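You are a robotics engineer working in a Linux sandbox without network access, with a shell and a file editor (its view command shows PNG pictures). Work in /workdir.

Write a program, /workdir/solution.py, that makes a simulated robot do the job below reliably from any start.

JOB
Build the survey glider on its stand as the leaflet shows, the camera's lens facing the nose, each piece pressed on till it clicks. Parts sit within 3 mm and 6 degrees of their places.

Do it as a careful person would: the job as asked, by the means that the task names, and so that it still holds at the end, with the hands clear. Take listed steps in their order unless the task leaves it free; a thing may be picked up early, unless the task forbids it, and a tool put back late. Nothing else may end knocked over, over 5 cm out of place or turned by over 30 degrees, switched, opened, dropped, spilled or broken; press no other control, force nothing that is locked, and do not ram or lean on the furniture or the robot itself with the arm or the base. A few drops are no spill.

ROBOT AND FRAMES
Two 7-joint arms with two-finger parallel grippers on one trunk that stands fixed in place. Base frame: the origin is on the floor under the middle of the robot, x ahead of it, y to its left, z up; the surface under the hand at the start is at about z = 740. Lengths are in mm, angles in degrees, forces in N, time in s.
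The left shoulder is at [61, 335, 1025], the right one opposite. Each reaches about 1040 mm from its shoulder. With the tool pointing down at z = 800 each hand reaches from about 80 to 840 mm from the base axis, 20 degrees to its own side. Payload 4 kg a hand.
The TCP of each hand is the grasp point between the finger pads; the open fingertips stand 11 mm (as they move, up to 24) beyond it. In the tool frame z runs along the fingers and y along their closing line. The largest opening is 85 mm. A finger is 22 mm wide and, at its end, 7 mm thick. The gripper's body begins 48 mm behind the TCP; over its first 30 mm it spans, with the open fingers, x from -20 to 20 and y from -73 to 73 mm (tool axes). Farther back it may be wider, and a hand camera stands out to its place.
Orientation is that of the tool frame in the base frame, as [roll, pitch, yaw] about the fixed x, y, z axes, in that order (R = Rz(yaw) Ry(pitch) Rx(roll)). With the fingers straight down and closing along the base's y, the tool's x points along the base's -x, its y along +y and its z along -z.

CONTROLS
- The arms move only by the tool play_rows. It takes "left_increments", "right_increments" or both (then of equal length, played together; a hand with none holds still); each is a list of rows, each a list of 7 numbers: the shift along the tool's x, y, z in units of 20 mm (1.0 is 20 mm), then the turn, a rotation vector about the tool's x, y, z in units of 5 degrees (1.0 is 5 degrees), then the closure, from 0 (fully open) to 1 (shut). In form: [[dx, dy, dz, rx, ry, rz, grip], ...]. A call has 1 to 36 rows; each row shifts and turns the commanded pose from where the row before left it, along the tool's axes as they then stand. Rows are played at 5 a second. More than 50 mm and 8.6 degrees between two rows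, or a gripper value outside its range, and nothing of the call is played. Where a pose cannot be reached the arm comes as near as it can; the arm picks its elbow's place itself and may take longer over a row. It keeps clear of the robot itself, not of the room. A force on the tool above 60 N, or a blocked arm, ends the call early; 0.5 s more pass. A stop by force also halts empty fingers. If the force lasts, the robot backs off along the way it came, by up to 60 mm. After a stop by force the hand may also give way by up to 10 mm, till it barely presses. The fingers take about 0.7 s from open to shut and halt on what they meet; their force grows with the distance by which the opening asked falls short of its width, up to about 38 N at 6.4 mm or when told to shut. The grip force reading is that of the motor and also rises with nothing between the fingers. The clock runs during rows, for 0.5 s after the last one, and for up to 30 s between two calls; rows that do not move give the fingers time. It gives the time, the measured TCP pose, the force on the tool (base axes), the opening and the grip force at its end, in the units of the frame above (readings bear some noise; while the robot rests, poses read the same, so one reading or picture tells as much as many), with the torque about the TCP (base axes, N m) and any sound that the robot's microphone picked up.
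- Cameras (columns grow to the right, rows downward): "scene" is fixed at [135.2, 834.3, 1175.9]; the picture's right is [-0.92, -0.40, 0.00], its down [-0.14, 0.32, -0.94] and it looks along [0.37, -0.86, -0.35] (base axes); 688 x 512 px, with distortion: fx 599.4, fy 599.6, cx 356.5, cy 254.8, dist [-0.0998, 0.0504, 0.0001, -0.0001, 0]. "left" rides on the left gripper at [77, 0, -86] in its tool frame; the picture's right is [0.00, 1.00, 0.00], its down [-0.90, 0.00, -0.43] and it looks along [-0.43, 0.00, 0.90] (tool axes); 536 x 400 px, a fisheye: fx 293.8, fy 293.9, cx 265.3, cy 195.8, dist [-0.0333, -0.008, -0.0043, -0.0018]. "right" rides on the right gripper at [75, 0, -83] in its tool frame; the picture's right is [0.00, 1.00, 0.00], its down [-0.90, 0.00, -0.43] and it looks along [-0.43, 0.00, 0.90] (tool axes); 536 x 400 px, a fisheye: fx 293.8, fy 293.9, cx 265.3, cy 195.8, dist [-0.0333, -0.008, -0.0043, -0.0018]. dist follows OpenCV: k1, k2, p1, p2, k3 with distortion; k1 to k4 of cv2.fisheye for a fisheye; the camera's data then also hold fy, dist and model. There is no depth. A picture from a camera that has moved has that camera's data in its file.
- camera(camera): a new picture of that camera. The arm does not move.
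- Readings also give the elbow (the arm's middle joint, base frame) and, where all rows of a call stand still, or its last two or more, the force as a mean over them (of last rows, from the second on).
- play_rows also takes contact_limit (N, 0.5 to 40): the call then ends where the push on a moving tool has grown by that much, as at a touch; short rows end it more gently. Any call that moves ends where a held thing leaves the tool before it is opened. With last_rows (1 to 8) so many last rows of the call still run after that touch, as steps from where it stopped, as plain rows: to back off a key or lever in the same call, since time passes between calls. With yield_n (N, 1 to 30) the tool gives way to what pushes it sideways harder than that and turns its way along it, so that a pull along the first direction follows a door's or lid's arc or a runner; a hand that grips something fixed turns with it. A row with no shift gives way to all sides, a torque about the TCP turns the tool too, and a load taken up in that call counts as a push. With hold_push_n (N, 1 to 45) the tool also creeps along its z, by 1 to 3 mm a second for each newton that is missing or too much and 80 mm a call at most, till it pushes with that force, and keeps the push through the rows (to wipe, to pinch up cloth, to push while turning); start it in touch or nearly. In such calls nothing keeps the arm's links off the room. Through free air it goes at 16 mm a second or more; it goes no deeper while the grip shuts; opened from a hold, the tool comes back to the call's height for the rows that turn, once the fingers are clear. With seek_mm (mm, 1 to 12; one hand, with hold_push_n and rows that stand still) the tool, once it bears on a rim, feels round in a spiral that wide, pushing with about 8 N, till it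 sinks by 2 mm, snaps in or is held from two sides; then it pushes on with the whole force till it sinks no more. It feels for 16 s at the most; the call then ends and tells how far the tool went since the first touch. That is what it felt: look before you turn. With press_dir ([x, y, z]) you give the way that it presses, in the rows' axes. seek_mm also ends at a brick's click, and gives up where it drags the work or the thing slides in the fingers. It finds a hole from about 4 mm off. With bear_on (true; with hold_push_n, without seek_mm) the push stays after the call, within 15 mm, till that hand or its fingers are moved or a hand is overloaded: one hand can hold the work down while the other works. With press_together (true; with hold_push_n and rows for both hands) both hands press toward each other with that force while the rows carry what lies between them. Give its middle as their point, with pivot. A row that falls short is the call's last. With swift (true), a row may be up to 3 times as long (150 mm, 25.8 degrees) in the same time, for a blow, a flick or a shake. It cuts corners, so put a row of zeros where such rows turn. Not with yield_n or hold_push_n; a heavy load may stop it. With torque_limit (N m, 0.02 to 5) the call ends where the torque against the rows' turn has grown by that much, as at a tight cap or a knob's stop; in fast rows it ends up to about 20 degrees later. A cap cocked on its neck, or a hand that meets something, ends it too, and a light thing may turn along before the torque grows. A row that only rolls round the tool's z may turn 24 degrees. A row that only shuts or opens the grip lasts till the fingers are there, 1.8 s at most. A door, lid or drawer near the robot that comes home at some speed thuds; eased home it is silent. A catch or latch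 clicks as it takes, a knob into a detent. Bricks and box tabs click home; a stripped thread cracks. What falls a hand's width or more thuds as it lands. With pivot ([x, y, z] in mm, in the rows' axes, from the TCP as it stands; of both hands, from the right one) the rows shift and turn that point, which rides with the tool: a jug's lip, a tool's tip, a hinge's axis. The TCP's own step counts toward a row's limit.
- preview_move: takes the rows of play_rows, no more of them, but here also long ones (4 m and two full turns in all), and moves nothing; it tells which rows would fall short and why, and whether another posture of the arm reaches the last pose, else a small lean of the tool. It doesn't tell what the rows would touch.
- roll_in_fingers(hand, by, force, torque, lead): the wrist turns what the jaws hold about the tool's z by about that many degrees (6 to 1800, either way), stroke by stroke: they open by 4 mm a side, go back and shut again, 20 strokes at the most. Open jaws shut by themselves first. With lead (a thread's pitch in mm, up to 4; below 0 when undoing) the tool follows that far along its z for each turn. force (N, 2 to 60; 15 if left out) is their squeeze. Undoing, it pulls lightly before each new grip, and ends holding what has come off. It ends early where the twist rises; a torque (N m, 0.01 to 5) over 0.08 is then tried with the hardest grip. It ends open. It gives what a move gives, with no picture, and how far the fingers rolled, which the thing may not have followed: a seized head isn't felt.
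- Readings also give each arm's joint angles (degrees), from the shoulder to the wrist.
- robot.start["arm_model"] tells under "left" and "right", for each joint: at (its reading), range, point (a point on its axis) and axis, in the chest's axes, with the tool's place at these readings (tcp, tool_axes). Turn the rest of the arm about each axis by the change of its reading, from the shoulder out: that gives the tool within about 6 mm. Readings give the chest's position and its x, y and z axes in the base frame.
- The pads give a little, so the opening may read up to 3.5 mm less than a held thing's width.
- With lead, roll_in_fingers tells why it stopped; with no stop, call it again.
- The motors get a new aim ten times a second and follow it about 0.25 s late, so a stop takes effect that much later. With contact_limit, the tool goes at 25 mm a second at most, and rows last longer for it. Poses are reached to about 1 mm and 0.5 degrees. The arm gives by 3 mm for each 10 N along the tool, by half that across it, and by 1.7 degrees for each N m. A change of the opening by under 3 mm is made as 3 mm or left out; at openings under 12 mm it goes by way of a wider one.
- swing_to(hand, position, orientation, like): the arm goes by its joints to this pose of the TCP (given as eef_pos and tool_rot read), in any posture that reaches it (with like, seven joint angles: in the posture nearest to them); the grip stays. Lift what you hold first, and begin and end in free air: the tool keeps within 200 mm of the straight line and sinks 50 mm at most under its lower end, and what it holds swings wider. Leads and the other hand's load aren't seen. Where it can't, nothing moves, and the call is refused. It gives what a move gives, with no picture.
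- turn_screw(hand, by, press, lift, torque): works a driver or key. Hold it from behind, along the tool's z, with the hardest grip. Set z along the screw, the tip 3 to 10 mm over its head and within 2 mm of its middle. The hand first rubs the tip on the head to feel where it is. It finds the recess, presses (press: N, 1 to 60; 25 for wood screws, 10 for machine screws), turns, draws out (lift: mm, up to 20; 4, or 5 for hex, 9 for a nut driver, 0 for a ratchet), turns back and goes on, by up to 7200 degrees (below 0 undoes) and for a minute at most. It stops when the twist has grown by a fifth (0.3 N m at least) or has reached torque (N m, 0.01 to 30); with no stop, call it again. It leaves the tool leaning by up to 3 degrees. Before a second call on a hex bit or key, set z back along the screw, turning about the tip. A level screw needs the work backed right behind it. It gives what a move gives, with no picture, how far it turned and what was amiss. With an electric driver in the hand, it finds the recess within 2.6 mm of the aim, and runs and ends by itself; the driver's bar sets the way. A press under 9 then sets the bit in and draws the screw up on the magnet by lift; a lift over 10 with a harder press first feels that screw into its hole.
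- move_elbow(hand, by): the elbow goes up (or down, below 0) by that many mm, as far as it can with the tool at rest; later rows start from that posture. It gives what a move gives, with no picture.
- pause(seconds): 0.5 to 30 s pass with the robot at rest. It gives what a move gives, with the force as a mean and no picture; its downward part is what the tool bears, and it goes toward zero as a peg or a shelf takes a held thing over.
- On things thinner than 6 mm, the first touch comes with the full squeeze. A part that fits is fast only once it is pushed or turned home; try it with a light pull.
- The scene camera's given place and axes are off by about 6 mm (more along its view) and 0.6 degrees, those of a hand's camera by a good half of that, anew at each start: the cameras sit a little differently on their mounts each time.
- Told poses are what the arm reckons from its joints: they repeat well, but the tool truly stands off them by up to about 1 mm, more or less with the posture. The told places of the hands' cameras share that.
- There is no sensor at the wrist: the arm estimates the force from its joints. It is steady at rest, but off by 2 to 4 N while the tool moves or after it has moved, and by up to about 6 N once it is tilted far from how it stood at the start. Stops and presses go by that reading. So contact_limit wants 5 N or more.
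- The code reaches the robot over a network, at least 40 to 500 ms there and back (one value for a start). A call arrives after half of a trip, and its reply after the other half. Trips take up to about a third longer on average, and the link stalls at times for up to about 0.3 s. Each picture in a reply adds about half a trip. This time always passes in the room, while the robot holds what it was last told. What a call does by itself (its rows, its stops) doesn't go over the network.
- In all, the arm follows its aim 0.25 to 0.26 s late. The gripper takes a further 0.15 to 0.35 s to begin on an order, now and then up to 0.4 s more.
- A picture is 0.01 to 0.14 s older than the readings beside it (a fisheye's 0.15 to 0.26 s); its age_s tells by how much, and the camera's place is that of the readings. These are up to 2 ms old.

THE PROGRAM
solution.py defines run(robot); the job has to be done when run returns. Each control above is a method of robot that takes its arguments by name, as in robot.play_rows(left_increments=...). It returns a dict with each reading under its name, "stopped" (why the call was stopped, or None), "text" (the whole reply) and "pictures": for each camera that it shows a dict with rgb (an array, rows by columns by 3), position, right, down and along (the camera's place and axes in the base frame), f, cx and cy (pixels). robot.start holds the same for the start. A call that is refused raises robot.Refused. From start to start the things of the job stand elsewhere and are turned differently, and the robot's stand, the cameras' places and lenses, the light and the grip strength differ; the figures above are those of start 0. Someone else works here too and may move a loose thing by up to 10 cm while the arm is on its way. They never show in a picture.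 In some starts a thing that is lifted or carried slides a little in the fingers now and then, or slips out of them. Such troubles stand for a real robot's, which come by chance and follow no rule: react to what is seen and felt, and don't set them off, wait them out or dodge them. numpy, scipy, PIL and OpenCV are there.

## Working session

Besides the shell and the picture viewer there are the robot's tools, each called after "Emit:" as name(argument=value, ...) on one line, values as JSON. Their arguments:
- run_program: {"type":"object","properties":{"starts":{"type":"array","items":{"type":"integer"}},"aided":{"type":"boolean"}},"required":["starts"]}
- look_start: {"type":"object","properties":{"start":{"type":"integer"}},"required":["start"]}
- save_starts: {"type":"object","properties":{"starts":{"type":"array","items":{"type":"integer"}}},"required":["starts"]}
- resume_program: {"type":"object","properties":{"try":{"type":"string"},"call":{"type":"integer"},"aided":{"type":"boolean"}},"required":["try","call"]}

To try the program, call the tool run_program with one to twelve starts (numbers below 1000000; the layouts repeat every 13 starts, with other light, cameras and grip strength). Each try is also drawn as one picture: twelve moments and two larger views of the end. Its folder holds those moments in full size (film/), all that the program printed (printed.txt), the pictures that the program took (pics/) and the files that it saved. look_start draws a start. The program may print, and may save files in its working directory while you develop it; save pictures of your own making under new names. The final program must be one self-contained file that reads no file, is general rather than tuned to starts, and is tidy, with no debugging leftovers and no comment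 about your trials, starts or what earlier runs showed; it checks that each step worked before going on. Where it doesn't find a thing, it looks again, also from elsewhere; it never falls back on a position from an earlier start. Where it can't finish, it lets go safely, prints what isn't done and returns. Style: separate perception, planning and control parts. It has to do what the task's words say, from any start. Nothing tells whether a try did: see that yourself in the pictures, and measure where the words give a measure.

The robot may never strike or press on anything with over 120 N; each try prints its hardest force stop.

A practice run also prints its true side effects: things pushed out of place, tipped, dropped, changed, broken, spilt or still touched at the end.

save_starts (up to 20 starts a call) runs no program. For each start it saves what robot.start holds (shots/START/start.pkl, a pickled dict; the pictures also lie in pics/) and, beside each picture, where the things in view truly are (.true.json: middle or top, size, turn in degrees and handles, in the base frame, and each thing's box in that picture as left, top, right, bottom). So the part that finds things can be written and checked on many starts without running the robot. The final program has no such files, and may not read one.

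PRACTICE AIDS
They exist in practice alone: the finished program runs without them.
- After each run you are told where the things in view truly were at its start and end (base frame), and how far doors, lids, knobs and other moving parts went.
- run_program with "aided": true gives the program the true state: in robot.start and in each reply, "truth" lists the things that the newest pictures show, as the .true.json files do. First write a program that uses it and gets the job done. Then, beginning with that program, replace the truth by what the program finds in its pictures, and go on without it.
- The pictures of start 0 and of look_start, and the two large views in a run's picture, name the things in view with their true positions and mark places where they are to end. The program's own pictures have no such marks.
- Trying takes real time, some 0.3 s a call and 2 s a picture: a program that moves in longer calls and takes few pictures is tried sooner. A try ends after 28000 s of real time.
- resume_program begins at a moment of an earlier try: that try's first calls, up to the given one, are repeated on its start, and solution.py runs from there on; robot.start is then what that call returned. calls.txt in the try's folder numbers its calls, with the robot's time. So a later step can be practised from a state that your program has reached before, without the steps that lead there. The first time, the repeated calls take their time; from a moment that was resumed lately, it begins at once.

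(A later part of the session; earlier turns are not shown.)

```bash
cd /workdir && cat src/a_geometry.py src/b_models.py
```

```text
"""Builds the survey glider on its stand.

Every piece is found in the hand cameras by fitting a model of its outline, picked up, passed to the
other hand if it lies on its side, lined up over its seat under both cameras and pressed on till it
clicks. Lengths are in mm, angles in degrees, forces in N; a pose is a 4 x 4 matrix.
"""
import contextlib
import copy
import functools
import heapq
import itertools
import re
from dataclasses import dataclass, field, replace

import cv2
import numpy as np
from scipy.linalg import block_diag
from scipy.ndimage import gaussian_filter, map_coordinates
from scipy.spatial import ConvexHull
from scipy.spatial.transform import Rotation

# ======================================================================================================
# Geometry
# ======================================================================================================

X, Y, Z = np.eye(3)
NEXT, LAST = np.array([1, 2, 0]), np.array([2, 0, 1])


def unit(v):
    v = np.asarray(v, float)
    return v / np.maximum(np.sqrt((v * v).sum(-1, keepdims=True)), 1e-12)


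def cross(a, b):
    """Like np.cross, but much faster on small arrays."""
    a, b = np.asarray(a, float), np.asarray(b, float)
    return a.take(NEXT, -1) * b.take(LAST, -1) - a.take(LAST, -1) * b.take(NEXT, -1)


def pose(rotation=np.eye(3), at=(0, 0, 0)):
    matrix = np.eye(4)
    matrix[:3, :3], matrix[:3, 3] = rotation, at
    return matrix


def shift(v):
    return pose(at=v)


def turn(vector, about=(0, 0, 0)):
    """The turn by a rotation vector (degrees) about a point."""
    rotation = Rotation.from_rotvec(np.radians(vector)).as_matrix()
    return pose(rotation, np.asarray(about, float) - rotation @ about)


def turn_between(a, b):
    """The rotation vector (degrees, base axes) that takes the axes of pose a to those of pose b."""
    return np.degrees(Rotation.from_matrix(b[:3, :3] @ a[:3, :3].T).as_rotvec())


def frame(y, z, at=(0, 0, 0)):
    """The pose with this z axis, and with its y axis as near to y as can be."""
    z = unit(z)
    x = unit(cross(y, z))
    return pose(np.column_stack([x, cross(z, x), z]), at)


def inverse(matrix):
    return pose(matrix[:3, :3].T, -matrix[:3, :3].T @ matrix[:3, 3])


def apply(matrix, points):
    return np.asarray(points, float) @ matrix[:3, :3].T + matrix[:3, 3]


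def angle(a, b):
    return float(np.degrees(np.arccos(np.clip(unit(a) @ unit(b), -1, 1))))


def apart(a, b, point=(0, 0, 0)):
    """How far two poses of a thing differ: the distance at one of its points, and the angle."""
    return float(np.linalg.norm(apply(a, point) - apply(b, point))), float(np.linalg.norm(turn_between(a, b)))


def offset(a, b, point=(0, 0, 0)):
    """The shift of a point and the turn that lead from one pose of a thing to another."""
    return np.r_[apply(b, point) - apply(a, point), turn_between(a, b)]


def ramp(value, low, high):
    return np.clip((value - low) / (high - low), 0, 1)


class Solid:
    """A convex piece of one colour, with its face planes and with points sampled along its edges."""

    def __init__(self, colour, corners, spacing=2.0):
        self.colour, self.corners = colour, np.asarray(corners, float)
        hull = ConvexHull(self.corners)
        self.planes = np.unique(hull.equations.round(6), axis=0)
        self.centre = (self.corners.min(0) + self.corners.max(0)) / 2
        self.radius = np.linalg.norm(self.corners - self.centre, axis=1).max()
        face, slot = np.nonzero(hull.neighbors > np.arange(len(hull.neighbors))[:, None])
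        sides = np.stack([hull.equations[face, :3], hull.equations[hull.neighbors[face, slot], :3]], 1)
        ends = np.stack([hull.simplices[face, (slot + 1) % 3], hull.simplices[face, (slot + 2) % 3]], 1)
        bent = (sides[:, 0] * sides[:, 1]).sum(1) < 0.99999
        sides, ends = sides[bent], ends[bent]
        lengths = np.linalg.norm(self.corners[ends[:, 1]] - self.corners[ends[:, 0]], axis=1)
        counts = np.maximum(1, np.round(lengths / spacing)).astype(int)
        edge = np.repeat(np.arange(len(ends)), counts)
        self.ends, self.sides = ends[edge], sides[edge]
        self.share = np.concatenate([(np.arange(n) + 0.5) / n for n in counts])[:, None]
        span = self.corners[self.ends[:, 1]] - self.corners[self.ends[:, 0]]
        self.points = self.corners[self.ends[:, 0]] + self.share * span
        self.steps = span / counts[edge, None]
        self.skin = np.vstack([self.corners, self.points])

    def distance(self, points):
        """Signed distance of points; too small rather than too large beside an edge."""
        return (points @ self.planes[:, :3].T + self.planes[:, 3]).max(-1)

    def entry(self, eye, rays):
        """How far each unit ray from the eye goes till it enters; infinite where it misses."""
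        result = np.full(len(rays), np.inf)
        offset = self.centre - eye
        near = np.nonzero(offset @ offset - (rays @ offset) ** 2 < self.radius ** 2)[0]
        if len(near):
            slope = rays[near] @ self.planes[:, :3].T
            depth = -(self.planes[:, :3] @ eye + self.planes[:, 3]) / np.where(slope == 0, 1e-12, slope)
            enter = np.where(slope < 0, depth, -np.inf).max(1)
            leave = np.where(slope >= 0, depth, np.inf).min(1)
            result[near] = np.where((enter < leave) & (enter > 0), enter, np.inf)
        return result


class Shape:
    """A rigid thing made of convex solids. The first solid has the thing's main colour."""

    def __init__(self, solids):
        self.solids = solids
        self.corners = np.vstack([solid.corners for solid in solids])
        self.centre = (self.corners.min(0) + self.corners.max(0)) / 2
        self.radius = np.linalg.norm(self.corners - self.centre, axis=1).max()
        self.centres = np.array([solid.centre for solid in solids])
        self.radii = np.array([solid.radius for solid in solids])


def gap(shape, place, others, limit=15.0):
    """The clearance, up to limit, between a placed shape and a list of (shape, pose); below 0 in overlap."""
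    best = limit
    for other, other_place in others:
        there = inverse(other_place) @ place
        centres = apply(there, shape.centres)
        loose = np.linalg.norm(centres[:, None] - other.centres, axis=2) - shape.radii[:, None] - other.radii
        back = inverse(there)
        for i, j in zip(*np.nonzero(loose < best)):
            a, b = shape.solids[i], other.solids[j]
            if b.distance(centres[i]) - a.radius > best or a.distance(apply(back, b.centre)) - b.radius > best:
                continue
            for solid, points in ((b, apply(there, a.skin)), (a, apply(back, b.skin))):
                points = points[((points - solid.centre) ** 2).sum(1) < (solid.radius + max(best, 0)) ** 2]
                if len(points):
                    best = min(best, solid.distance(points).min())
    return float(best)


def first_hit(eye, rays, things):
    """How far each unit ray from the eye goes till it meets one of some (shape, pose); infinite where it misses."""
    return np.min([np.full(len(rays), np.inf)] + [solid.entry(apply(inverse(place), eye), rays @ place[:3, :3])
                                                  for shape, place in things for solid in shape.solids], 0)


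def circle(radius, centre=(0, 0), sides=24):
    around = np.linspace(0, 2 * np.pi, sides, endpoint=False)
    return np.column_stack([np.cos(around), np.sin(around)]) * radius + centre


def rounded(half_x, half_y, radius, sides=16):
    """The outline of a rectangle with round corners."""
    return np.vstack([circle(radius, (sx * (half_x - radius), sy * (half_y - radius)), sides)
                      for sx in (-1, 1) for sy in (-1, 1)])


def stack(*layers):
    """The corners of (outline, height) layers."""
    return np.vstack([np.column_stack([outline, np.full(len(outline), z)]) for outline, z in layers])


def prism(outline, bottom, top):
    return stack((outline, bottom), (outline, top))


def box(xs, ys, zs):
    return np.array(list(itertools.product(xs, ys, zs)), float)


def lathe(profile, centre=(0, 0), sides=24):
    """The corners of a round thing with a profile of (radius, height)."""
    return stack(*[(circle(radius, centre, sides), z) for radius, z in profile])


# ======================================================================================================
# Models: the gripper, the workplace and the kit
# ======================================================================================================

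TABLE_TOP, BOARD_TOP = 740.0, 748.6
FULL_OPENING = 85.0


def fingertip(opening):
    """How far the fingertips stand beyond the TCP."""
    return np.sqrt(57.49 ** 2 - (opening / 2 - 5.6) ** 2) - 33.2


def plate(outline, half_thickness):
    """The corners of an outline in y and z, given a thickness along x."""
    return prism(np.array(outline, float), -half_thickness, half_thickness)[:, [2, 0, 1]]


def gripper(opening):
    """A hand with its camera and wrist, in the tool frame."""
    return gripper_at(round(min(max(opening, 0), FULL_OPENING)))


@functools.lru_cache(None)
def gripper_at(opening):
    h, tip = opening / 2, fingertip(opening)
    knee = (55 + 7 * np.sqrt(opening / FULL_OPENING), -70 - 24 * opening / FULL_OPENING)
    finger = [plate([(h, tip), (h + 7, tip), (h + 7, tip - 37.5), (h, tip - 37.5)], 11),
              plate([(h + 7, tip - 2), (h + 10, tip - 3), (h + 15, tip - 37), (h + 7, tip - 37)], 8),
              plate([(h + 1, tip - 38), (h + 16, tip - 37), (h + 30, tip - 52), (h + 1, tip - 52)], 14),
              plate(np.vstack([circle(6.5, (h + 7, tip - 45), 8), circle(7, (13, -84), 8)]), 19.5),
              plate(np.vstack([circle(7, (h + 26, tip - 57), 8), circle(7, knee, 8), [(24, -96)]]), 14)]
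    body = [stack((rounded(28, 32, 5, 4), -72), (circle(38, sides=12), -92), (circle(40, sides=12), -140)),
            prism(circle(48, sides=12), -350, -135),
            box((-54, -30), (-22, 22), (-120, -80)),
            box((30, 84), (-47, 47), (-165, -133))]
    camera = [box((30, 68), (-8, 8), (-122, -98)),
              apply(shift((82, 0, -97)) @ turn((0, -25.5, 0)), box((-16, 16), (-16, 16), (-16, 8)))]
    pieces = finger + [corners * [1, -1, 1] for corners in finger] + body + camera
    return Shape([Solid("dark", corners, 3 if i < 10 else 12) for i, corners in enumerate(pieces)])


def fingers(opening):
    """What a hand's own camera sees of it."""
    return Shape(gripper(opening).solids[:11])


PADS = Shape([Solid("dark", box((-10, 10), (side * 42.5, side * 49.6), (-26.6, 10.9))) for side in (-1, 1)])


def hub(bottom=0.0, top=19.2):
    """A piece with round ends that goes over two pins."""
    return prism(np.vstack([circle(9.3, (10, 0)), circle(9.3, (-10, 0))]), bottom, top)


def aerofoil(y, front, back, top):
    chord = back - front
    return [(front, y, 2.4), (front, y, 0.55 * top + 0.5), (front + 0.15 * chord, y, top), (front + 0.4 * chord, y, top),
            (back, y, 3.4), (back, y, 2.4), (front + 0.35 * chord, y, 0)]


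def pin(colour, length):
    shaft = lathe([(5.6, 0.2), (5.9, 0.6), (5.9, length - 0.6), (5.6, length - 0.2)])
    return [Solid(colour, shaft), Solid(colour, lathe([(5.9, 17.4), (7.3, 19), (7.3, 20.6), (5.9, 22.2)]))]


def wing(side, tip_colour, lug):
    tip = [(x, y, z) for y in (186.1, 190.3) for x, z in ((12, 0), (-25.3, 0), (-10.1, 26.6), (-28.3, 26.6))]
    pieces = [("white", aerofoil(25.7, 27, -27.8, 9) + aerofoil(186.1, 12, -25.3, 7.4)),
              ("white", box((-19, 19), (10, 25.7), (0, 19.2))), ("white", hub(*lug)),
              ("white", box((-14, 14), (5, 11), lug)), (tip_colour, tip)]
    return [Solid(colour, np.multiply(corners, [1, side, 1])) for colour, corners in pieces]


def beam():
    nose = [(x, y * side) for x, y in ((110, 9.3), (120, 6.8), (126, 4.4), (129.6, 0.8)) for side in (-1, 1)]
    rings = [Solid("blue", prism(circle(8.9, (x, 0)), 18, 19.1)) for x in (40, 20, -60, -80)]
    holes = [Solid("hole", prism(circle(6.8, (x, 0), 12), z, z + 0.4), 4) for x in (-40, -20, 0, 60, 80) for z in (0, 18.7)]
    return [Solid("red", prism(np.vstack([circle(9.3, (-100, 0)), nose]), 0, 19)), *rings, *holes]


def stand():
    posts = [Solid("grey", prism(circle(8.7, (x, 0)), 9, 49.8)) for x in (-100, 100)]
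    pegs = [Solid(None, lathe([(6, 49.8), (6, 66), (4.5, 67.6)], (x, 0))) for x in (-100, 100)]
    return [Solid("grey", prism(rounded(121.6, 37.2, 8.6), 0.4, 9.2), 3), *posts, *pegs]


def tailplane():
    blade = np.array(aerofoil(8, 17.4, -19.1, 7) + aerofoil(72.3, -2, -24.3, 7))
    return [Solid("white", hub()), Solid("white", blade), Solid("white", blade * [1, -1, 1])]


def fin():
    blade = [(x, y, z) for y in (-2.7, 2.7) for x, z in ((18.6, 19.2), (-18.7, 19.2), (-10.2, 69.7), (-29.9, 69.7))]
    return [Solid("red", hub(0, 20)), Solid("red", blade)]


def canopy():
    layers = ((1, 0), (1, 10), (0.97, 17.8), (0.85, 23), (0.62, 26.7), (0.28, 28.7))
    return [Solid("teal", stack(*[(circle(size, sides=32) * [19.6, 11.6], z) for size, z in layers]))]


def pod():
    body = stack((rounded(14, 12.9, 2), 0.4), (rounded(14, 12.9, 2), 28), (rounded(12.9, 11.8, 2), 29.1))
    return [Solid("yellow", body), Solid("dark", plate(circle(7.6, (0, 18.2)), 3.75) + [17.75, 0, 0]),
            Solid("dark", prism(circle(6.5), 0.35, 1))]


BOARD = Shape([Solid("board", box((-145.3, 145.3), (-385.5, 385.5), (-0.1, 0)), 8)])
GROUND = Shape([Solid(None, box((-150, 150), (-390, 390), (-60, 0)), 10),
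                Solid(None, box((-400, 900), (-900, 900), (-60, TABLE_TOP - BOARD_TOP)), 500)])
BOARD_EDGE = Shape([Solid(None, box((-151, 151), (-391, 391), (-60, -1.5)), 10)])
RACK = Shape([Solid("wood", box((-125.8, -99), (-315.8, -115.2), (0, 12.4)), 3)])
LEAFLET = Shape([Solid("white", [(x, y, z) for y in (-210, 210) for x, z in ((0, 8), (2, 8), (148, 265), (150, 265))], 8),
                 Solid(None, [(x, y, z) for y in (-210, 210) for x, z in ((3, 0), (150, 262), (195, 0))], 40)])


SHIFTING, PASSING, PRESSING = range(3)


@dataclass(eq=False)
class Grip:
    """A way to hold a piece, in the piece's frame: the closing line, the way the fingers point and the spot
    between their tips. use is the most that the grip is good for."""
    use: int
    closing: np.ndarray
    pointing: np.ndarray
    tips: tuple
    width: float
    cost: float = 0.0


@dataclass(eq=False)
class Grasp:
    """A grip made definite: tool is the TCP's pose in the piece's frame. Twins of one grasp share their family."""
    grip: Grip
    tool: np.ndarray
    cost: float
    family: tuple


@dataclass(eq=False)
class Kind:
    """A kind of piece. Its x axis points to the glider's nose, z up, and the origin is under its hole or holes.

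    ups are the ways up it can lie, the usual one first; twins are the turns that leave it the same, and mix_ups
    the rotation vectors that leave it looking nearly so.
    """
    name: str
    shape: Shape
    ups: list
    grips: list
    twins: list = field(default_factory=lambda: [np.eye(4)])
    count: int = 1
    mix_ups: list = ()

    @property
    def colour(self):
        return self.shape.solids[0].colour

    @property
    def fair_support(self):
        """The share of its outline that a fit finds at least, in a close view. Black shows least."""
        return 0.42 if self.colour == "dark" else 0.52

    def core(self):
        """Some points just inside the parts that have its main colour."""
        points = np.vstack([solid.skin + 2 * unit(solid.centre - solid.skin) for solid in self.shape.solids
                            if solid.colour == self.colour])
        return np.random.default_rng(0).choice(points, 90)

    def grasps(self):
        """Each grip on each twin, with the camera on either side, straight and leaning about the closing line.

        Those that lean far are only good for getting a piece out from under something.
        """
        leaning = [(grip, lean) for grip in self.grips for lean in (0, 10, -10, 20, -20)]
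        leaning += [(replace(grip, use=SHIFTING, cost=grip.cost + 1), lean) for grip in self.grips
                    for lean in (32, -32, 44, -44)]
        found = {}
        for (grip, lean), half, twin in itertools.product(leaning, (0, 180), self.twins):
            tips = frame(grip.closing, grip.pointing, grip.tips) @ shift(-Z * 11 * abs(np.sin(np.radians(lean))))
            tool = twin @ tips @ turn(Z * half) @ turn(Y * lean) @ shift(-Z * fingertip(grip.width))
            grasp = Grasp(grip, tool, grip.cost + abs(lean) / 30, (grip, lean, half))
            found.setdefault(tuple(tool.round(2).ravel()), grasp)
        return list(found.values())

    def way_up(self, direction):
        """Of the ways up that it can lie, the one nearest to a direction in its own frame."""
        ups = [twin[:3, :3] @ unit(up) for up in self.ups for twin in self.twins]
        return min(ups, key=lambda up: angle(up, direction))

    def resting(self, up):
        """The pose that puts the piece this way up on z = 0, with its middle over the origin."""
        up = unit(up)
        place = turn(unit(cross(up, Z) + 1e-9 * X) * angle(up, Z))
        middle = apply(place, self.shape.centre)
        return shift((-middle[0], -middle[1], -apply(place, self.shape.corners)[:, 2].min())) @ place


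def spins(count, flip_about=None):
    """Equal turns about z; with flip_about, also those after a turn end over end about that height."""
    turns = [turn(Z * 360 * i / count) for i in range(count)]
    return turns if flip_about is None else turns + [t @ turn(Y * 180, Z * flip_about) for t in turns]


def from_sides(use, closing, x, depth, z, width, cost=0.0):
    """The grips from the left and from the right whose tips reach that far beyond the piece's middle plane."""
    return [Grip(use, closing, side * Y, (x, side * depth, z), width, cost) for side in (-1, 1)]


def beam_grips():
    grips = [Grip(PRESSING, Y, -Z, (x, 0, 4), 18.6, cost) for x, cost in ((5, 0), (-15, 0.3), (25, 0.3))]
    for x in (-45, 60):
        grips += [Grip(PASSING, Y, -Z, (x, 0, 4), 18.6), Grip(PASSING, Y, Z, (x, 0, 15), 18.6),
                  *from_sides(PASSING, Z, x, 5.5, 9.5, 19)]
    return grips


def wing_grips(side, tips):
    return [Grip(PRESSING, X, -Z, (0, side * 5, tips), 38.6), Grip(PRESSING, X, -Z, (0, side * 10, tips), 38.6, 0.4),
            Grip(SHIFTING, X, -Z, (-2.5, side * 75, 0), 50, 2), Grip(PASSING, X, Z, (-2.5, side * 75, 12), 50),
            Grip(SHIFTING, X, -Z, (-4.5, side * 130, 0), 44, 3), Grip(PASSING, X, Z, (-4.5, side * 130, 12), 44, 2)]


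def pin_grips(length):
    return [Grip(PRESSING, Y, -Z, (0, 0, 24), 11.8), Grip(PRESSING, Y, -Z, (4, 0, 24), 11.8, 0.3),
            Grip(PASSING, X, -Y, (0, -4.5, 5), 11.8), Grip(PASSING, X, -Y, (0, -4.5, 1), 11.8, 0.3),
            Grip(PASSING, Y, Z, (0, 0, 16.5), 11.8),
            *[Grip(SHIFTING, X, -Y, (0, -4.5, z), 11.8) for z in (34, length - 5)],
            *[Grip(SHIFTING, Z, -Y, (x, -4, length / 2), length, 0.3 + abs(x) / 8) for x in (0, 8, -8)]]


STAND = Kind("stand", Shape(stand()), [Z], [], spins(2))
FOOT, FOOT_TOP = Shape(STAND.shape.solids[:1]), Shape([Solid(None, prism(rounded(118, 33.5, 8), 9, 9.2), 6)])
BEAM = Kind("beam", Shape(beam()), [Z, Y, -Y, -Z], beam_grips(), mix_ups=[90 * X, 180 * X, 270 * X])
GREEN_WING = Kind("green-tipped wing", Shape(wing(-1, "green", (0, 9.8))), [Z, (0, -0.04, -1)], wing_grips(-1, 4))
RED_WING = Kind("red-tipped wing", Shape(wing(1, "red", (9.8, 19.6))), [Z, (0, 0.04, -1)], wing_grips(1, 11.5))
TAILPLANE = Kind("tailplane", Shape(tailplane()), [Z, (0, 0.24, -1), (0, -0.24, -1)],
                 [Grip(PRESSING, Y, -Z, (0, 0, 9.5), 18.6), Grip(PRESSING, X, -Z, (0, 0, 4), 38.6, 1.2),
                  Grip(PASSING, X, Z, (0, 0, 14), 38.6)], mix_ups=[180 * X])
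FIN = Kind("fin", Shape(fin()), [(0, 1, -0.125), (0, -1, -0.125), Z],
           [Grip(PRESSING, Y, -Z, (0, 0, 5), 18.6), Grip(PRESSING, Y, -Z, (-3, 0, 21.5), 5.4, 0.3),
            *from_sides(PASSING, X, 0, 6.5, 7, 38.6), *from_sides(SHIFTING, Z, -12, 3, 34.8, 69.7, 0.5)])
CLAMP = Kind("wing clamp", Shape([Solid("orange", hub())]), [Z, Y],
             [Grip(PRESSING, Y, -Z, (0, 0, 4), 18.6), Grip(PRESSING, X, -Z, (0, 0, 4), 38.6, 1.2),
              Grip(PASSING, X, -Y, (0, -6, 6), 38.6), Grip(SHIFTING, Z, -Y, (0, -6, 9.6), 19.2)], spins(2, 9.6))
POD = Kind("camera pod", Shape(pod()), [Z, Y, -Y, X, -Z],
           [Grip(PRESSING, Y, -Z, (0, 0, 5), 25.8), Grip(PRESSING, Y, -Z, (0, 0, 15), 25.8, 0.6),
            Grip(SHIFTING, X, -Z, (3.75, 0, 8), 35.5), Grip(PASSING, X, Z, (3.75, 0, 24), 35.5),
            Grip(PASSING, Y, Z, (0, 0, 10), 25.8, 0.5), Grip(PASSING, Y, -X, (-9, 0, -1), 25.8),
            Grip(SHIFTING, Z, -X, (-9, 0, 14.7), 28.7), *from_sides(PASSING, X, 3.75, 7, 12, 35.5),
            *from_sides(SHIFTING, Z, 0, 8, 14.7, 28.7)], mix_ups=[90 * X, 180 * X, 270 * X, 90 * Z, 180 * Z, 270 * Z])
CANOPY = Kind("canopy", Shape(canopy()), [(0, 1, -0.05), Z, -Z],
              [Grip(PRESSING, Y, -Z, (0, 0, 3), 23.2), Grip(PRESSING, Y, -Z, (0, 0, 7), 23.2, 0.3),
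               Grip(PASSING, X, -Y, (0, -7, 7), 39.2), Grip(SHIFTING, Z, -Y, (0, -7, 14.3), 28.7, 0.5),
               Grip(PASSING, X, Z, (0, 0, 17), 39.2)], spins(2))
LONG_PIN = Kind("long pin", Shape(pin("blue", 59.6)), [(0, 1, -0.038), Z, -Z], pin_grips(59.6), spins(4), 4, [180 * Y])
SHORT_PIN = Kind("short pin", Shape(pin("dark", 39.6)), [Y, Z], pin_grips(39.6), spins(4, 19.8), 2)
KINDS = [STAND, GREEN_WING, RED_WING, TAILPLANE, BEAM, FIN, CLAMP, POD, CANOPY, LONG_PIN, SHORT_PIN]


@dataclass(eq=False)
class Step:
    """A line of the leaflet: a piece, its seat in the beam's frame and how far it slides on to get there.

    aside is how far to the left it is held on the way, to keep it off the edge of its neighbour.
    """
    name: str
    kind: Kind
    seat: tuple
    stroke: float
    aside: float = 0.0


def hole(number, height=0.0):
    return 100.0 - 20 * number, 0.0, height


POST_HEIGHT = 50.3
STEPS = [Step("beam on the stand", BEAM, hole(5), 17.6),
         *[Step(f"long pin in hole {n}", LONG_PIN, hole(n), 20) for n in (3, 4, 8, 9)],
         *[Step(f"short pin in hole {n}", SHORT_PIN, hole(n), 20) for n in (1, 6)],
         Step("green-tipped wing", GREEN_WING, hole(3.5, 20), 40),
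         Step("red-tipped wing", RED_WING, hole(3.5, 20), 30, 0.6),
         Step("wing clamp", CLAMP, hole(3.5, 40), 20),
         Step("tailplane", TAILPLANE, hole(8.5, 20), 40),
         Step("fin", FIN, hole(8.5, 40), 20),
         Step("canopy", CANOPY, hole(1, 20), 20),
         Step("camera pod", POD, hole(6, 20), 20)]
```

```bash
cd /workdir && cat src/c_vision.py src/c3_measure.py
```

```text
# ======================================================================================================
# Perception: pictures, colours and outline fitting
# ======================================================================================================

BOARD_GREEN = np.array([81.0, 100.0, 88.7], np.float32)
LOOKS = {"dark": ["dark", "black", "neutral"],  # Glossy black mirrors the lamp and its neighbours.
         "hole": ["black", "neutral", "board"]}


def board_colour(rgb):
    """The colour of the board in a picture, or None if it shows too little of it."""
    small = cv2.resize(rgb, None, fx=0.25, fy=0.25, interpolation=cv2.INTER_AREA).reshape(-1, 3) + 4.0
    red, blue = np.log(small[:, 0] / small[:, 1]), np.log(small[:, 2] / small[:, 1])
    green = (red < -0.03) & (red > -0.55) & (blue < 0.03) & (blue > -0.45) & (small[:, 1] > 35)
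    return np.median(small[green], 0) if green.mean() > 0.03 else None


def likeness(colour, rgb):
    """How much (0 to 1) balanced pixels look like one of the kit's colours."""
    a, b = np.log(rgb[..., 0] / rgb[..., 1]), np.log(rgb[..., 2] / rgb[..., 1])
    light = np.log(rgb.max(-1) / BOARD_GREEN[1])
    if colour == "blue":
        return ramp(b, 0.12, 0.3) * ramp(b - a, 0.25, 0.5)
    if colour == "red":
        return ramp(a, 0.15, 0.35) * ramp(b + 0.25 * a, -0.15, 0.0)
    if colour == "orange":
        return ramp(a, 0.3, 0.45) * ramp(-b - 0.25 * a, 0.0, 0.2)
    if colour == "yellow":
        return ramp(-b, 0.45, 0.7) * ramp(a, 0.48, 0.36)
    if colour == "teal":
        return ramp(-a, 0.35, 0.55) * ramp(b, 0.25, 0.15) * ramp(b - 0.25 * a, -0.16, -0.06)
    if colour == "green":
        return ramp(-a, 0.28, 0.42) * ramp(-b, 0.2, 0.32)
    if colour == "board":
        return ramp(-a, 0.04, 0.14) * ramp(-a, 0.6, 0.45) * ramp(b, 0.12, 0.02)
    if colour == "wood":
        return ramp(a, 0.0, 0.08) * ramp(a - b, 0.12, 0.25) * ramp(a, 0.5, 0.38)
    if colour == "black":
        return ramp(light, 0.2, -1.0) * np.maximum(ramp(a, -0.14, -0.04), ramp(light, -0.7, -1.1))
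    neutral = ramp(a, -0.17, -0.07) * ramp(a - b, 0.33, 0.2) * ramp(b - a, 0.4, 0.25)
    if colour == "neutral":
        return neutral
    if colour == "white":
        return neutral * ramp(light, -0.3, 0.5)
    if colour == "grey":
        return np.maximum(neutral * ramp(light, 1.0, 0.6), ramp(light, -0.9, -1.3))
    return np.maximum(neutral * ramp(light, 0.5, 0.2), ramp(light, -0.9, -1.3))


def pixel_grid(size):
    return np.stack(np.meshgrid(np.arange(size[1]), np.arange(size[0])), -1).astype(float)


class View:
    """A hand camera's fisheye picture, balanced on the board's green.

    mount is the camera's pose in the tool frame; hands are the (shape, pose) of the hands that may hide things.
    """

    def __init__(self, picture, tool, mount, green, hands=()):
        self.rgb = (picture["rgb"].astype(np.float32) + 4) * (BOARD_GREEN / green).astype(np.float32)
        self.focal = np.array([picture["f"], picture["fy"]])
        self.middle = np.array([picture["cx"], picture["cy"]])
        self.bend = np.asarray(picture["dist"], float)
        self.tool, self.mount, self.hands, self.maps = tool, mount, list(hands), {}

    @property
    def camera(self):
        return self.tool @ self.mount

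    @property
    def eye(self):
        return self.camera[:3, 3]

    def seen_from(self, tool, hands):
        """The same picture, taken to be made with the hand elsewhere."""
        view = copy.copy(self)
        view.tool, view.hands = tool, hands
        return view

    def project(self, points):
        local = apply(inverse(self.camera), points)
        off = np.maximum(np.hypot(local[..., 0], local[..., 1]), 1e-9)
        theta = np.minimum(np.arctan2(off, local[..., 2]), 1.35)
        bent = theta * np.polyval([*self.bend[::-1], 1], theta ** 2)
        return local[..., :2] * (bent / off)[..., None] * self.focal + self.middle

    def ground(self, pixels, height):
        """Where the rays through pixels meet a level plane; far away for those that don't."""
        off = (pixels - self.middle) / self.focal
        theta = np.linspace(0, 1.35, 200)
        theta = np.interp(np.linalg.norm(off, axis=-1), theta * np.polyval([*self.bend[::-1], 1], theta ** 2), theta)
        rays = np.concatenate([unit(off) * np.sin(theta)[..., None], np.cos(theta)[..., None]], -1)
        rays = rays @ self.camera[:3, :3].T
        return self.eye + rays * (height - self.eye[2]) / np.minimum(rays[..., 2:], -1e-3)

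    def patch(self, solid, place):
        """The polygon that a solid covers in the picture."""
        points = apply(place, solid.skin if solid.radius > 60 else solid.corners)
        return cv2.convexHull(self.project(points).astype(np.float32))[:, 0]

    def uncovered(self, things, margin=2):
        """The mask of the pixels that show neither a hand nor one of these (shape, pose)."""
        pixels = pixel_grid(self.rgb.shape)
        mask = self.shows(pixels).astype(np.uint8)
        for shape, place in [*things, *self.hands]:
            for solid in shape.solids:
                if (apply(place, solid.centre) - self.eye) @ self.camera[:3, 2] > 15:
                    cv2.fillConvexPoly(mask, self.patch(solid, place).round().astype(np.int32), 0)
        return cv2.erode(mask, np.ones((2 * margin + 1,) * 2, np.uint8)) > 0

    def alike(self, colour):
        if colour not in self.maps:
            self.maps[colour] = likeness(colour, cv2.GaussianBlur(self.rgb, (0, 0), 0.8)).astype(np.float32)
        return self.maps[colour]

    def shows(self, pixels, margin=4):
        height, width = self.rgb.shape[:2]
        inside = (pixels > margin).all(-1) & (pixels < [width - margin, height - margin]).all(-1)
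        return inside & (np.linalg.norm(pixels - self.middle, axis=-1) < 0.53 * width - margin)

    def sample(self, pixels):
        """The colours at a 2-D array of pixels."""
        return cv2.remap(self.rgb, pixels.astype(np.float32), None, cv2.INTER_LINEAR,
                         borderMode=cv2.BORDER_REPLICATE)


@dataclass
class Body:
    """A shape being fitted. It is expected at prior, within slack (mm, then degrees) along the given axes."""
    shape: Shape
    place: np.ndarray
    slack: tuple = (20, 20, 20, 30, 30, 30)
    axes: np.ndarray = field(default_factory=lambda: np.eye(3))
    pivot: np.ndarray = None
    support: float = 0.0
    evidence: float = 0.0
    seen: float = 0.0
    traces: list = None

    def __post_init__(self):
        self.prior = self.place.copy()
        self.pivot = self.shape.centre if self.pivot is None else np.asarray(self.pivot, float)

    def beats(self, other, margin):
        """Whether this fit explains clearly more than another, and not just by hiding more of its outline."""
        return self.evidence > other.evidence + margin and self.support * self.seen > other.support * other.seen


def outline(view, shape, place, blockers=()):
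    """The visible points of a shape's outline, as a list of (solid, indices into its points)."""
    eye = apply(inverse(place), view.eye)
    found, aims, colours = [], [], []
    for solid in shape.solids:
        if solid.colour is not None:
            facing = np.einsum("ijk,ik->ij", solid.sides, eye - solid.points) > 0
            index = np.nonzero(facing[:, 0] != facing[:, 1])[0]
            index = index[view.shows(view.project(apply(place, solid.points[index])))]
            found.append((solid, index))
            aims.append(solid.points[index] + 0.5 * outward(solid, index, eye))
            colours += [solid.colour] * len(index)
    aims, colours = apply(place, np.vstack(aims)) - view.eye, np.array(colours, str)
    rays, depth = unit(aims), np.linalg.norm(aims, axis=1)
    free = np.ones(len(rays), bool)
    for other, other_place in [(shape, place), *blockers, *view.hands]:
        there = inverse(other_place)
        other_eye, other_rays = apply(there, view.eye), rays @ there[:3, :3].T
        for solid in other.solids:
            entry = solid.entry(other_eye, other_rays)
            free &= ~((entry < depth - 1) | (np.isfinite(entry) & (colours == solid.colour)))
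    splits = np.split(free, np.cumsum([len(index) for _, index in found])[:-1])
    return [(solid, index[keep]) for (solid, index), keep in zip(found, splits) if keep.any()]


def outward(solid, index, eye):
    """Unit vectors across the line of sight that point out of a solid at points of its outline."""
    normal = unit(cross(solid.steps[index], solid.points[index] - eye))
    return normal * np.sign((normal * solid.sides[index].sum(1)).sum(1))[:, None]


def ending(alike):
    """How clearly (0 to 1) a likeness ends at each step of some profiles, leaving out four steps at either end."""
    inner = np.maximum(alike[:, 1:-7], np.maximum(alike[:, 2:-6], alike[:, 3:-5]))
    outer = np.minimum(alike[:, 6:-2], alike[:, 7:-1])
    return ramp(inner - outer, -0.1, 0.6) * (0.25 + 0.75 * inner)


class Trace:
    """The outline of a body in one view, and the edges of the picture that go with it."""

    def __init__(self, view, body, blockers):
        self.view, self.body = view, body
        self.parts = outline(view, body.shape, body.place, blockers)
        eye = apply(inverse(body.place), view.eye)
        none = [np.zeros((0, 3))]
        self.points = np.vstack(none + [solid.points[index] for solid, index in self.parts])
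        steps = np.vstack(none + [solid.steps[index] for solid, index in self.parts])
        out = np.vstack(none + [outward(solid, index, eye) for solid, index in self.parts])
        self.colours = np.array([solid.colour for solid, index in self.parts for _ in index], str)
        pixels = self.pixels()
        along = self.pixels(steps) - pixels
        self.length = np.linalg.norm(along, axis=1)
        self.normal = unit(along[:, ::-1] * [1, -1])
        self.normal *= np.sign((self.normal * (self.pixels(out) - pixels)).sum(1))[:, None]
        self.edges, self.trust = pixels, np.zeros(len(pixels))

    def pixels(self, aside=0.0):
        return self.view.project(apply(self.body.place, self.points + aside))

    def search(self, reach):
        """Looks across the outline, up to reach pixels, for the edge where the body's colour ends."""
        if not len(self.points):
            return
        pixels, steps = self.pixels(), np.arange(-reach - 4, reach + 5)
        line = pixels[:, None] + steps[:, None] * self.normal[:, None]
        side = (self.normal[:, ::-1] * [0.7, -0.7])[:, None]
        profile = (self.view.sample(line + side) + self.view.sample(line - side)) / 2
        change = np.linalg.norm(profile[:, 2:] - profile[:, :-2], axis=2) / (profile[:, 1:-1].mean(2) + 60)
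        before, here, after = change[:, 2:-4], change[:, 3:-3], change[:, 4:-2]
        trust = np.zeros(here.shape)
        for colour in np.unique(self.colours):
            rows = self.colours == colour
            trust[rows] = np.max([ending(likeness(look, profile[rows])) for look in LOOKS.get(colour, [colour])], 0)
        trust *= ((here >= before) & (here > after)) * ramp(here, 0.03, 0.14)
        merit = trust * np.sqrt(here) * np.exp(-0.6 * (steps[4:-4] / reach) ** 2)
        pick = np.arange(len(line)), merit.argmax(1)
        fine = 0.5 * (after[pick] - before[pick]) / np.maximum(2 * here[pick] - before[pick] - after[pick], 1e-6)
        self.edges = pixels + (steps[4:-4][pick[1]] + np.clip(fine, -0.5, 0.5))[:, None] * self.normal
        self.trust = trust[pick]

    def misses(self):
        return ((self.edges - self.pixels()) * self.normal).sum(1)

    def slopes(self, pivot):
        """How the outline moves across itself for a shift of the body and for a turn about a point (base axes)."""
        points = apply(self.body.place, self.points)
        pixels = self.view.project(points + np.vstack([np.zeros(3), 0.1 * np.eye(3)])[:, None])
        by_shift = 10 * ((pixels[1:] - pixels[0]) * self.normal).sum(-1).T
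        return np.hstack([by_shift, np.radians(cross(points - pivot, by_shift))])

    def weights(self, spread):
        return self.trust * np.minimum(self.length / 3, 1.5) / ((1 + (self.misses() / spread) ** 2) * (0.3 + spread)) ** 2


def fit(bodies, views, blockers=(), reaches=(10, 5, 3, 2), loose=()):
    """Moves the bodies till their outlines lie on the edges in all views, and rates each body.

    loose lists (views, slack): the common mount of these views is fitted too, within that slack about the TCP.
    """
    group = {view: len(bodies) + i for i, (members, _) in enumerate(loose) for view in members}
    mounts = [members[0].mount for members, _ in loose]
    for reach in reaches:
        traces = [(i, Trace(view, body, [*blockers, *[(b.shape, b.place) for b in bodies if b is not body]]))
                  for i, body in enumerate(bodies) for view in views]
        for spread in (0.7 * reach, 0.35 * reach):
            for _, trace in traces:
                trace.search(reach)
            for _ in range(2):
                stiffness = [np.kron(np.eye(2), b.axes) / np.square(b.slack) @ np.kron(np.eye(2), b.axes.T) for b in bodies]
                stiffness += [np.diag(1 / np.square(slack)) for _, slack in loose]
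                matrix = block_diag(*stiffness)
                pull = matrix @ np.concatenate(
                    [offset(b.place, b.prior, b.pivot) for b in bodies]
                    + [offset(np.eye(4), mount @ inverse(members[0].mount)) for mount, (members, _) in zip(mounts, loose)])
                for i, trace in traces:
                    slopes = np.zeros((len(trace.points), len(pull) // 6, 6))
                    slopes[:, i] = trace.slopes(apply(bodies[i].place, bodies[i].pivot))
                    if trace.view in group:
                        tool = trace.view.tool
                        slopes[:, group[trace.view]] = -trace.slopes(tool[:3, 3]) @ np.kron(np.eye(2), tool[:3, :3])
                    slopes = slopes.reshape(-1, len(pull))
                    weighted = slopes.T * trace.weights(spread)
                    matrix, pull = matrix + weighted @ slopes, pull + weighted @ trace.misses()
                steps = np.linalg.solve(matrix, pull).reshape(-1, 6)
                for body, step in zip(bodies, steps):
                    body.place = shift(step[:3]) @ turn(step[3:], apply(body.place, body.pivot)) @ body.place
                for view, i in group.items():
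                    view.mount = shift(steps[i, :3]) @ turn(steps[i, 3:]) @ view.mount
    for i, body in enumerate(bodies):
        rate(body, [trace for j, trace in traces if j == i])


def rate(body, traces):
    """Sets how many pixels of a body's outline are in view, the share of them that lies on edges, and the
    evidence for the body: what lies on edges less what doesn't, with the small second colours counted extra."""
    length = np.concatenate([trace.length for trace in traces])
    colours = np.concatenate([trace.colours for trace in traces])
    agree = np.concatenate([trace.trust * np.exp(-0.5 * (trace.misses() / 1.1) ** 2) for trace in traces])
    solid = colours != "hole"
    body.traces, body.seen = traces, float(length[solid].sum())
    body.support = float(length[solid] @ agree[solid] / max(body.seen, 1.0))
    body.evidence = float(length * np.where(colours == body.shape.solids[0].colour, 1, 2) @ (agree - 0.35))


# ======================================================================================================
# Perception: measuring a lying, held or seated piece
# ======================================================================================================

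OTHER_ARM_SLACK = (2, 2, 2, 0.25, 0.25, 0.25)


def support_in(body, view):
    """The share of a fitted body's outline that lies on edges in one of its views; 1 if that shows too little."""
    part, traces = copy.copy(body), [trace for trace in body.traces or () if trace.view is view]
    if traces:
        rate(part, traces)
    return part.support if traces and part.seen > 60 else 1.0


def brought_to_rest(kind, body, view, board, things):
    """A lying piece's pose, laid flat if it nearly is and moved along the line of sight till it rests on something.

    The fitted pose stays as it is if the picture speaks against that.
    """
    middle, up = apply(body.place, kind.shape.centre), body.place[:3, :3] @ kind.way_up(body.place[2, :3])
    sight = unit(middle - view.eye)

    def lowered(place, supports):
        hover = min(gap(kind.shape, place, [(GROUND, board)]), max(gap(kind.shape, place, supports), 0))
        return shift(sight * hover / -sight[2]) @ place

    place = lowered(turn(unit(cross(up, Z)) * angle(up, Z), middle) @ body.place, [])
    if angle(up, Z) > 7 or gap(kind.shape, place, things) < -1:
        place = lowered(body.place, things)
    rested = refine(kind, place, [view], things, (5, 5, 0.05, 0.1, 0.1, 10))
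    return rested.place if rested.support > support_in(body, view) - 0.18 else body.place


def held_body(kind, inside, own, views, blockers, loose):
    """The fitted body of a piece in the fingers of the hand that took the view own, and its pose in that hand.

    It can slide and tip only along the pads, and the farther it seems to have done so, the clearer that has to be.
    The mounts of the loose views are taken to be a little off.
    """
    def fitted(start):
        copies = {view: copy.copy(view) for view in views}
        slack = (2.5, 2 if own in loose else 0.8, 2.5, 2, 3, 4)
        body = Body(kind.shape, own.tool @ start, slack, own.tool[:3, :3], apply(inverse(start), 15 * Z))
        fit([body], list(copies.values()), blockers, loose=[([copies[view]], OTHER_ARM_SLACK) for view in loose])
        body.evidence -= np.dot(apart(body.place, own.tool @ inside, body.pivot), (1.5, 0.8))
        worst = min(support_in(body, view) for view in copies.values())
        return body, own.mount @ inverse(copies[own].camera) @ body.place, worst

    best = fitted(inside)
    tips = [turn(tip * Y, 15 * Z) for tip in (8, -8, 17, -17, 28, -28)]
    for change in [shift(6 * way) for way in (Z, -Z, X, -X)] + tips:
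        if best[2] < (0.75 if len(views) > 1 else 0.6):
            rival = fitted(change @ inside)
            best = rival if rival[2] > 0.45 and rival[0].beats(best[0], 5) else best
    return best[:2]


def is_reversed(body, blockers):
    """Whether the collar of a fitted long pin fits better with the ends changed over."""
    rival = Body(body.shape, end_over_end(LONG_PIN, body.place), (1, 1, 1, 1, 1, 1))
    fit([rival], [trace.view for trace in body.traces], blockers, reaches=(3, 2))
    return rival.evidence > body.evidence + 25


@functools.lru_cache(None)
def assembly(parts):
    """One shape for some (kind, seat), in the beam's frame."""
    return Shape([Solid(solid.colour, solid.corners + seat, 3 if solid.radius > 60 else 2)
                  for kind, seat in parts for solid in kind.shape.solids if solid.colour != "hole"])


def glider_body(built, base):
    """The stand with all that is built on it, to be fitted. It stands level on the board."""
    level = frame(base[:3, 1], Z, (*base[:2, 3], BOARD_TOP + POST_HEIGHT))
    return Body(assembly(tuple(built)), level, (8, 8, 1.5, 0.4, 0.4, 3), pivot=(0, 0, 0))


def seated_body(step, place, views, blockers):
    """The fitted body of a piece that should sit at a pose, but may stand anywhere up its stroke."""
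    best = None
    for height in np.arange(0, step.stroke + 5, 7):
        if best is None or best.support < 0.6:
            body = Body(step.kind.shape, shift(height * Z) @ place, (2, 2, 5, 2, 2, 4), pivot=(0, 0, 0))
            fit([body], views, blockers, reaches=(8, 4, 3, 2))
            best = body if best is None or body.evidence > best.evidence + 8 else best
    return best
```

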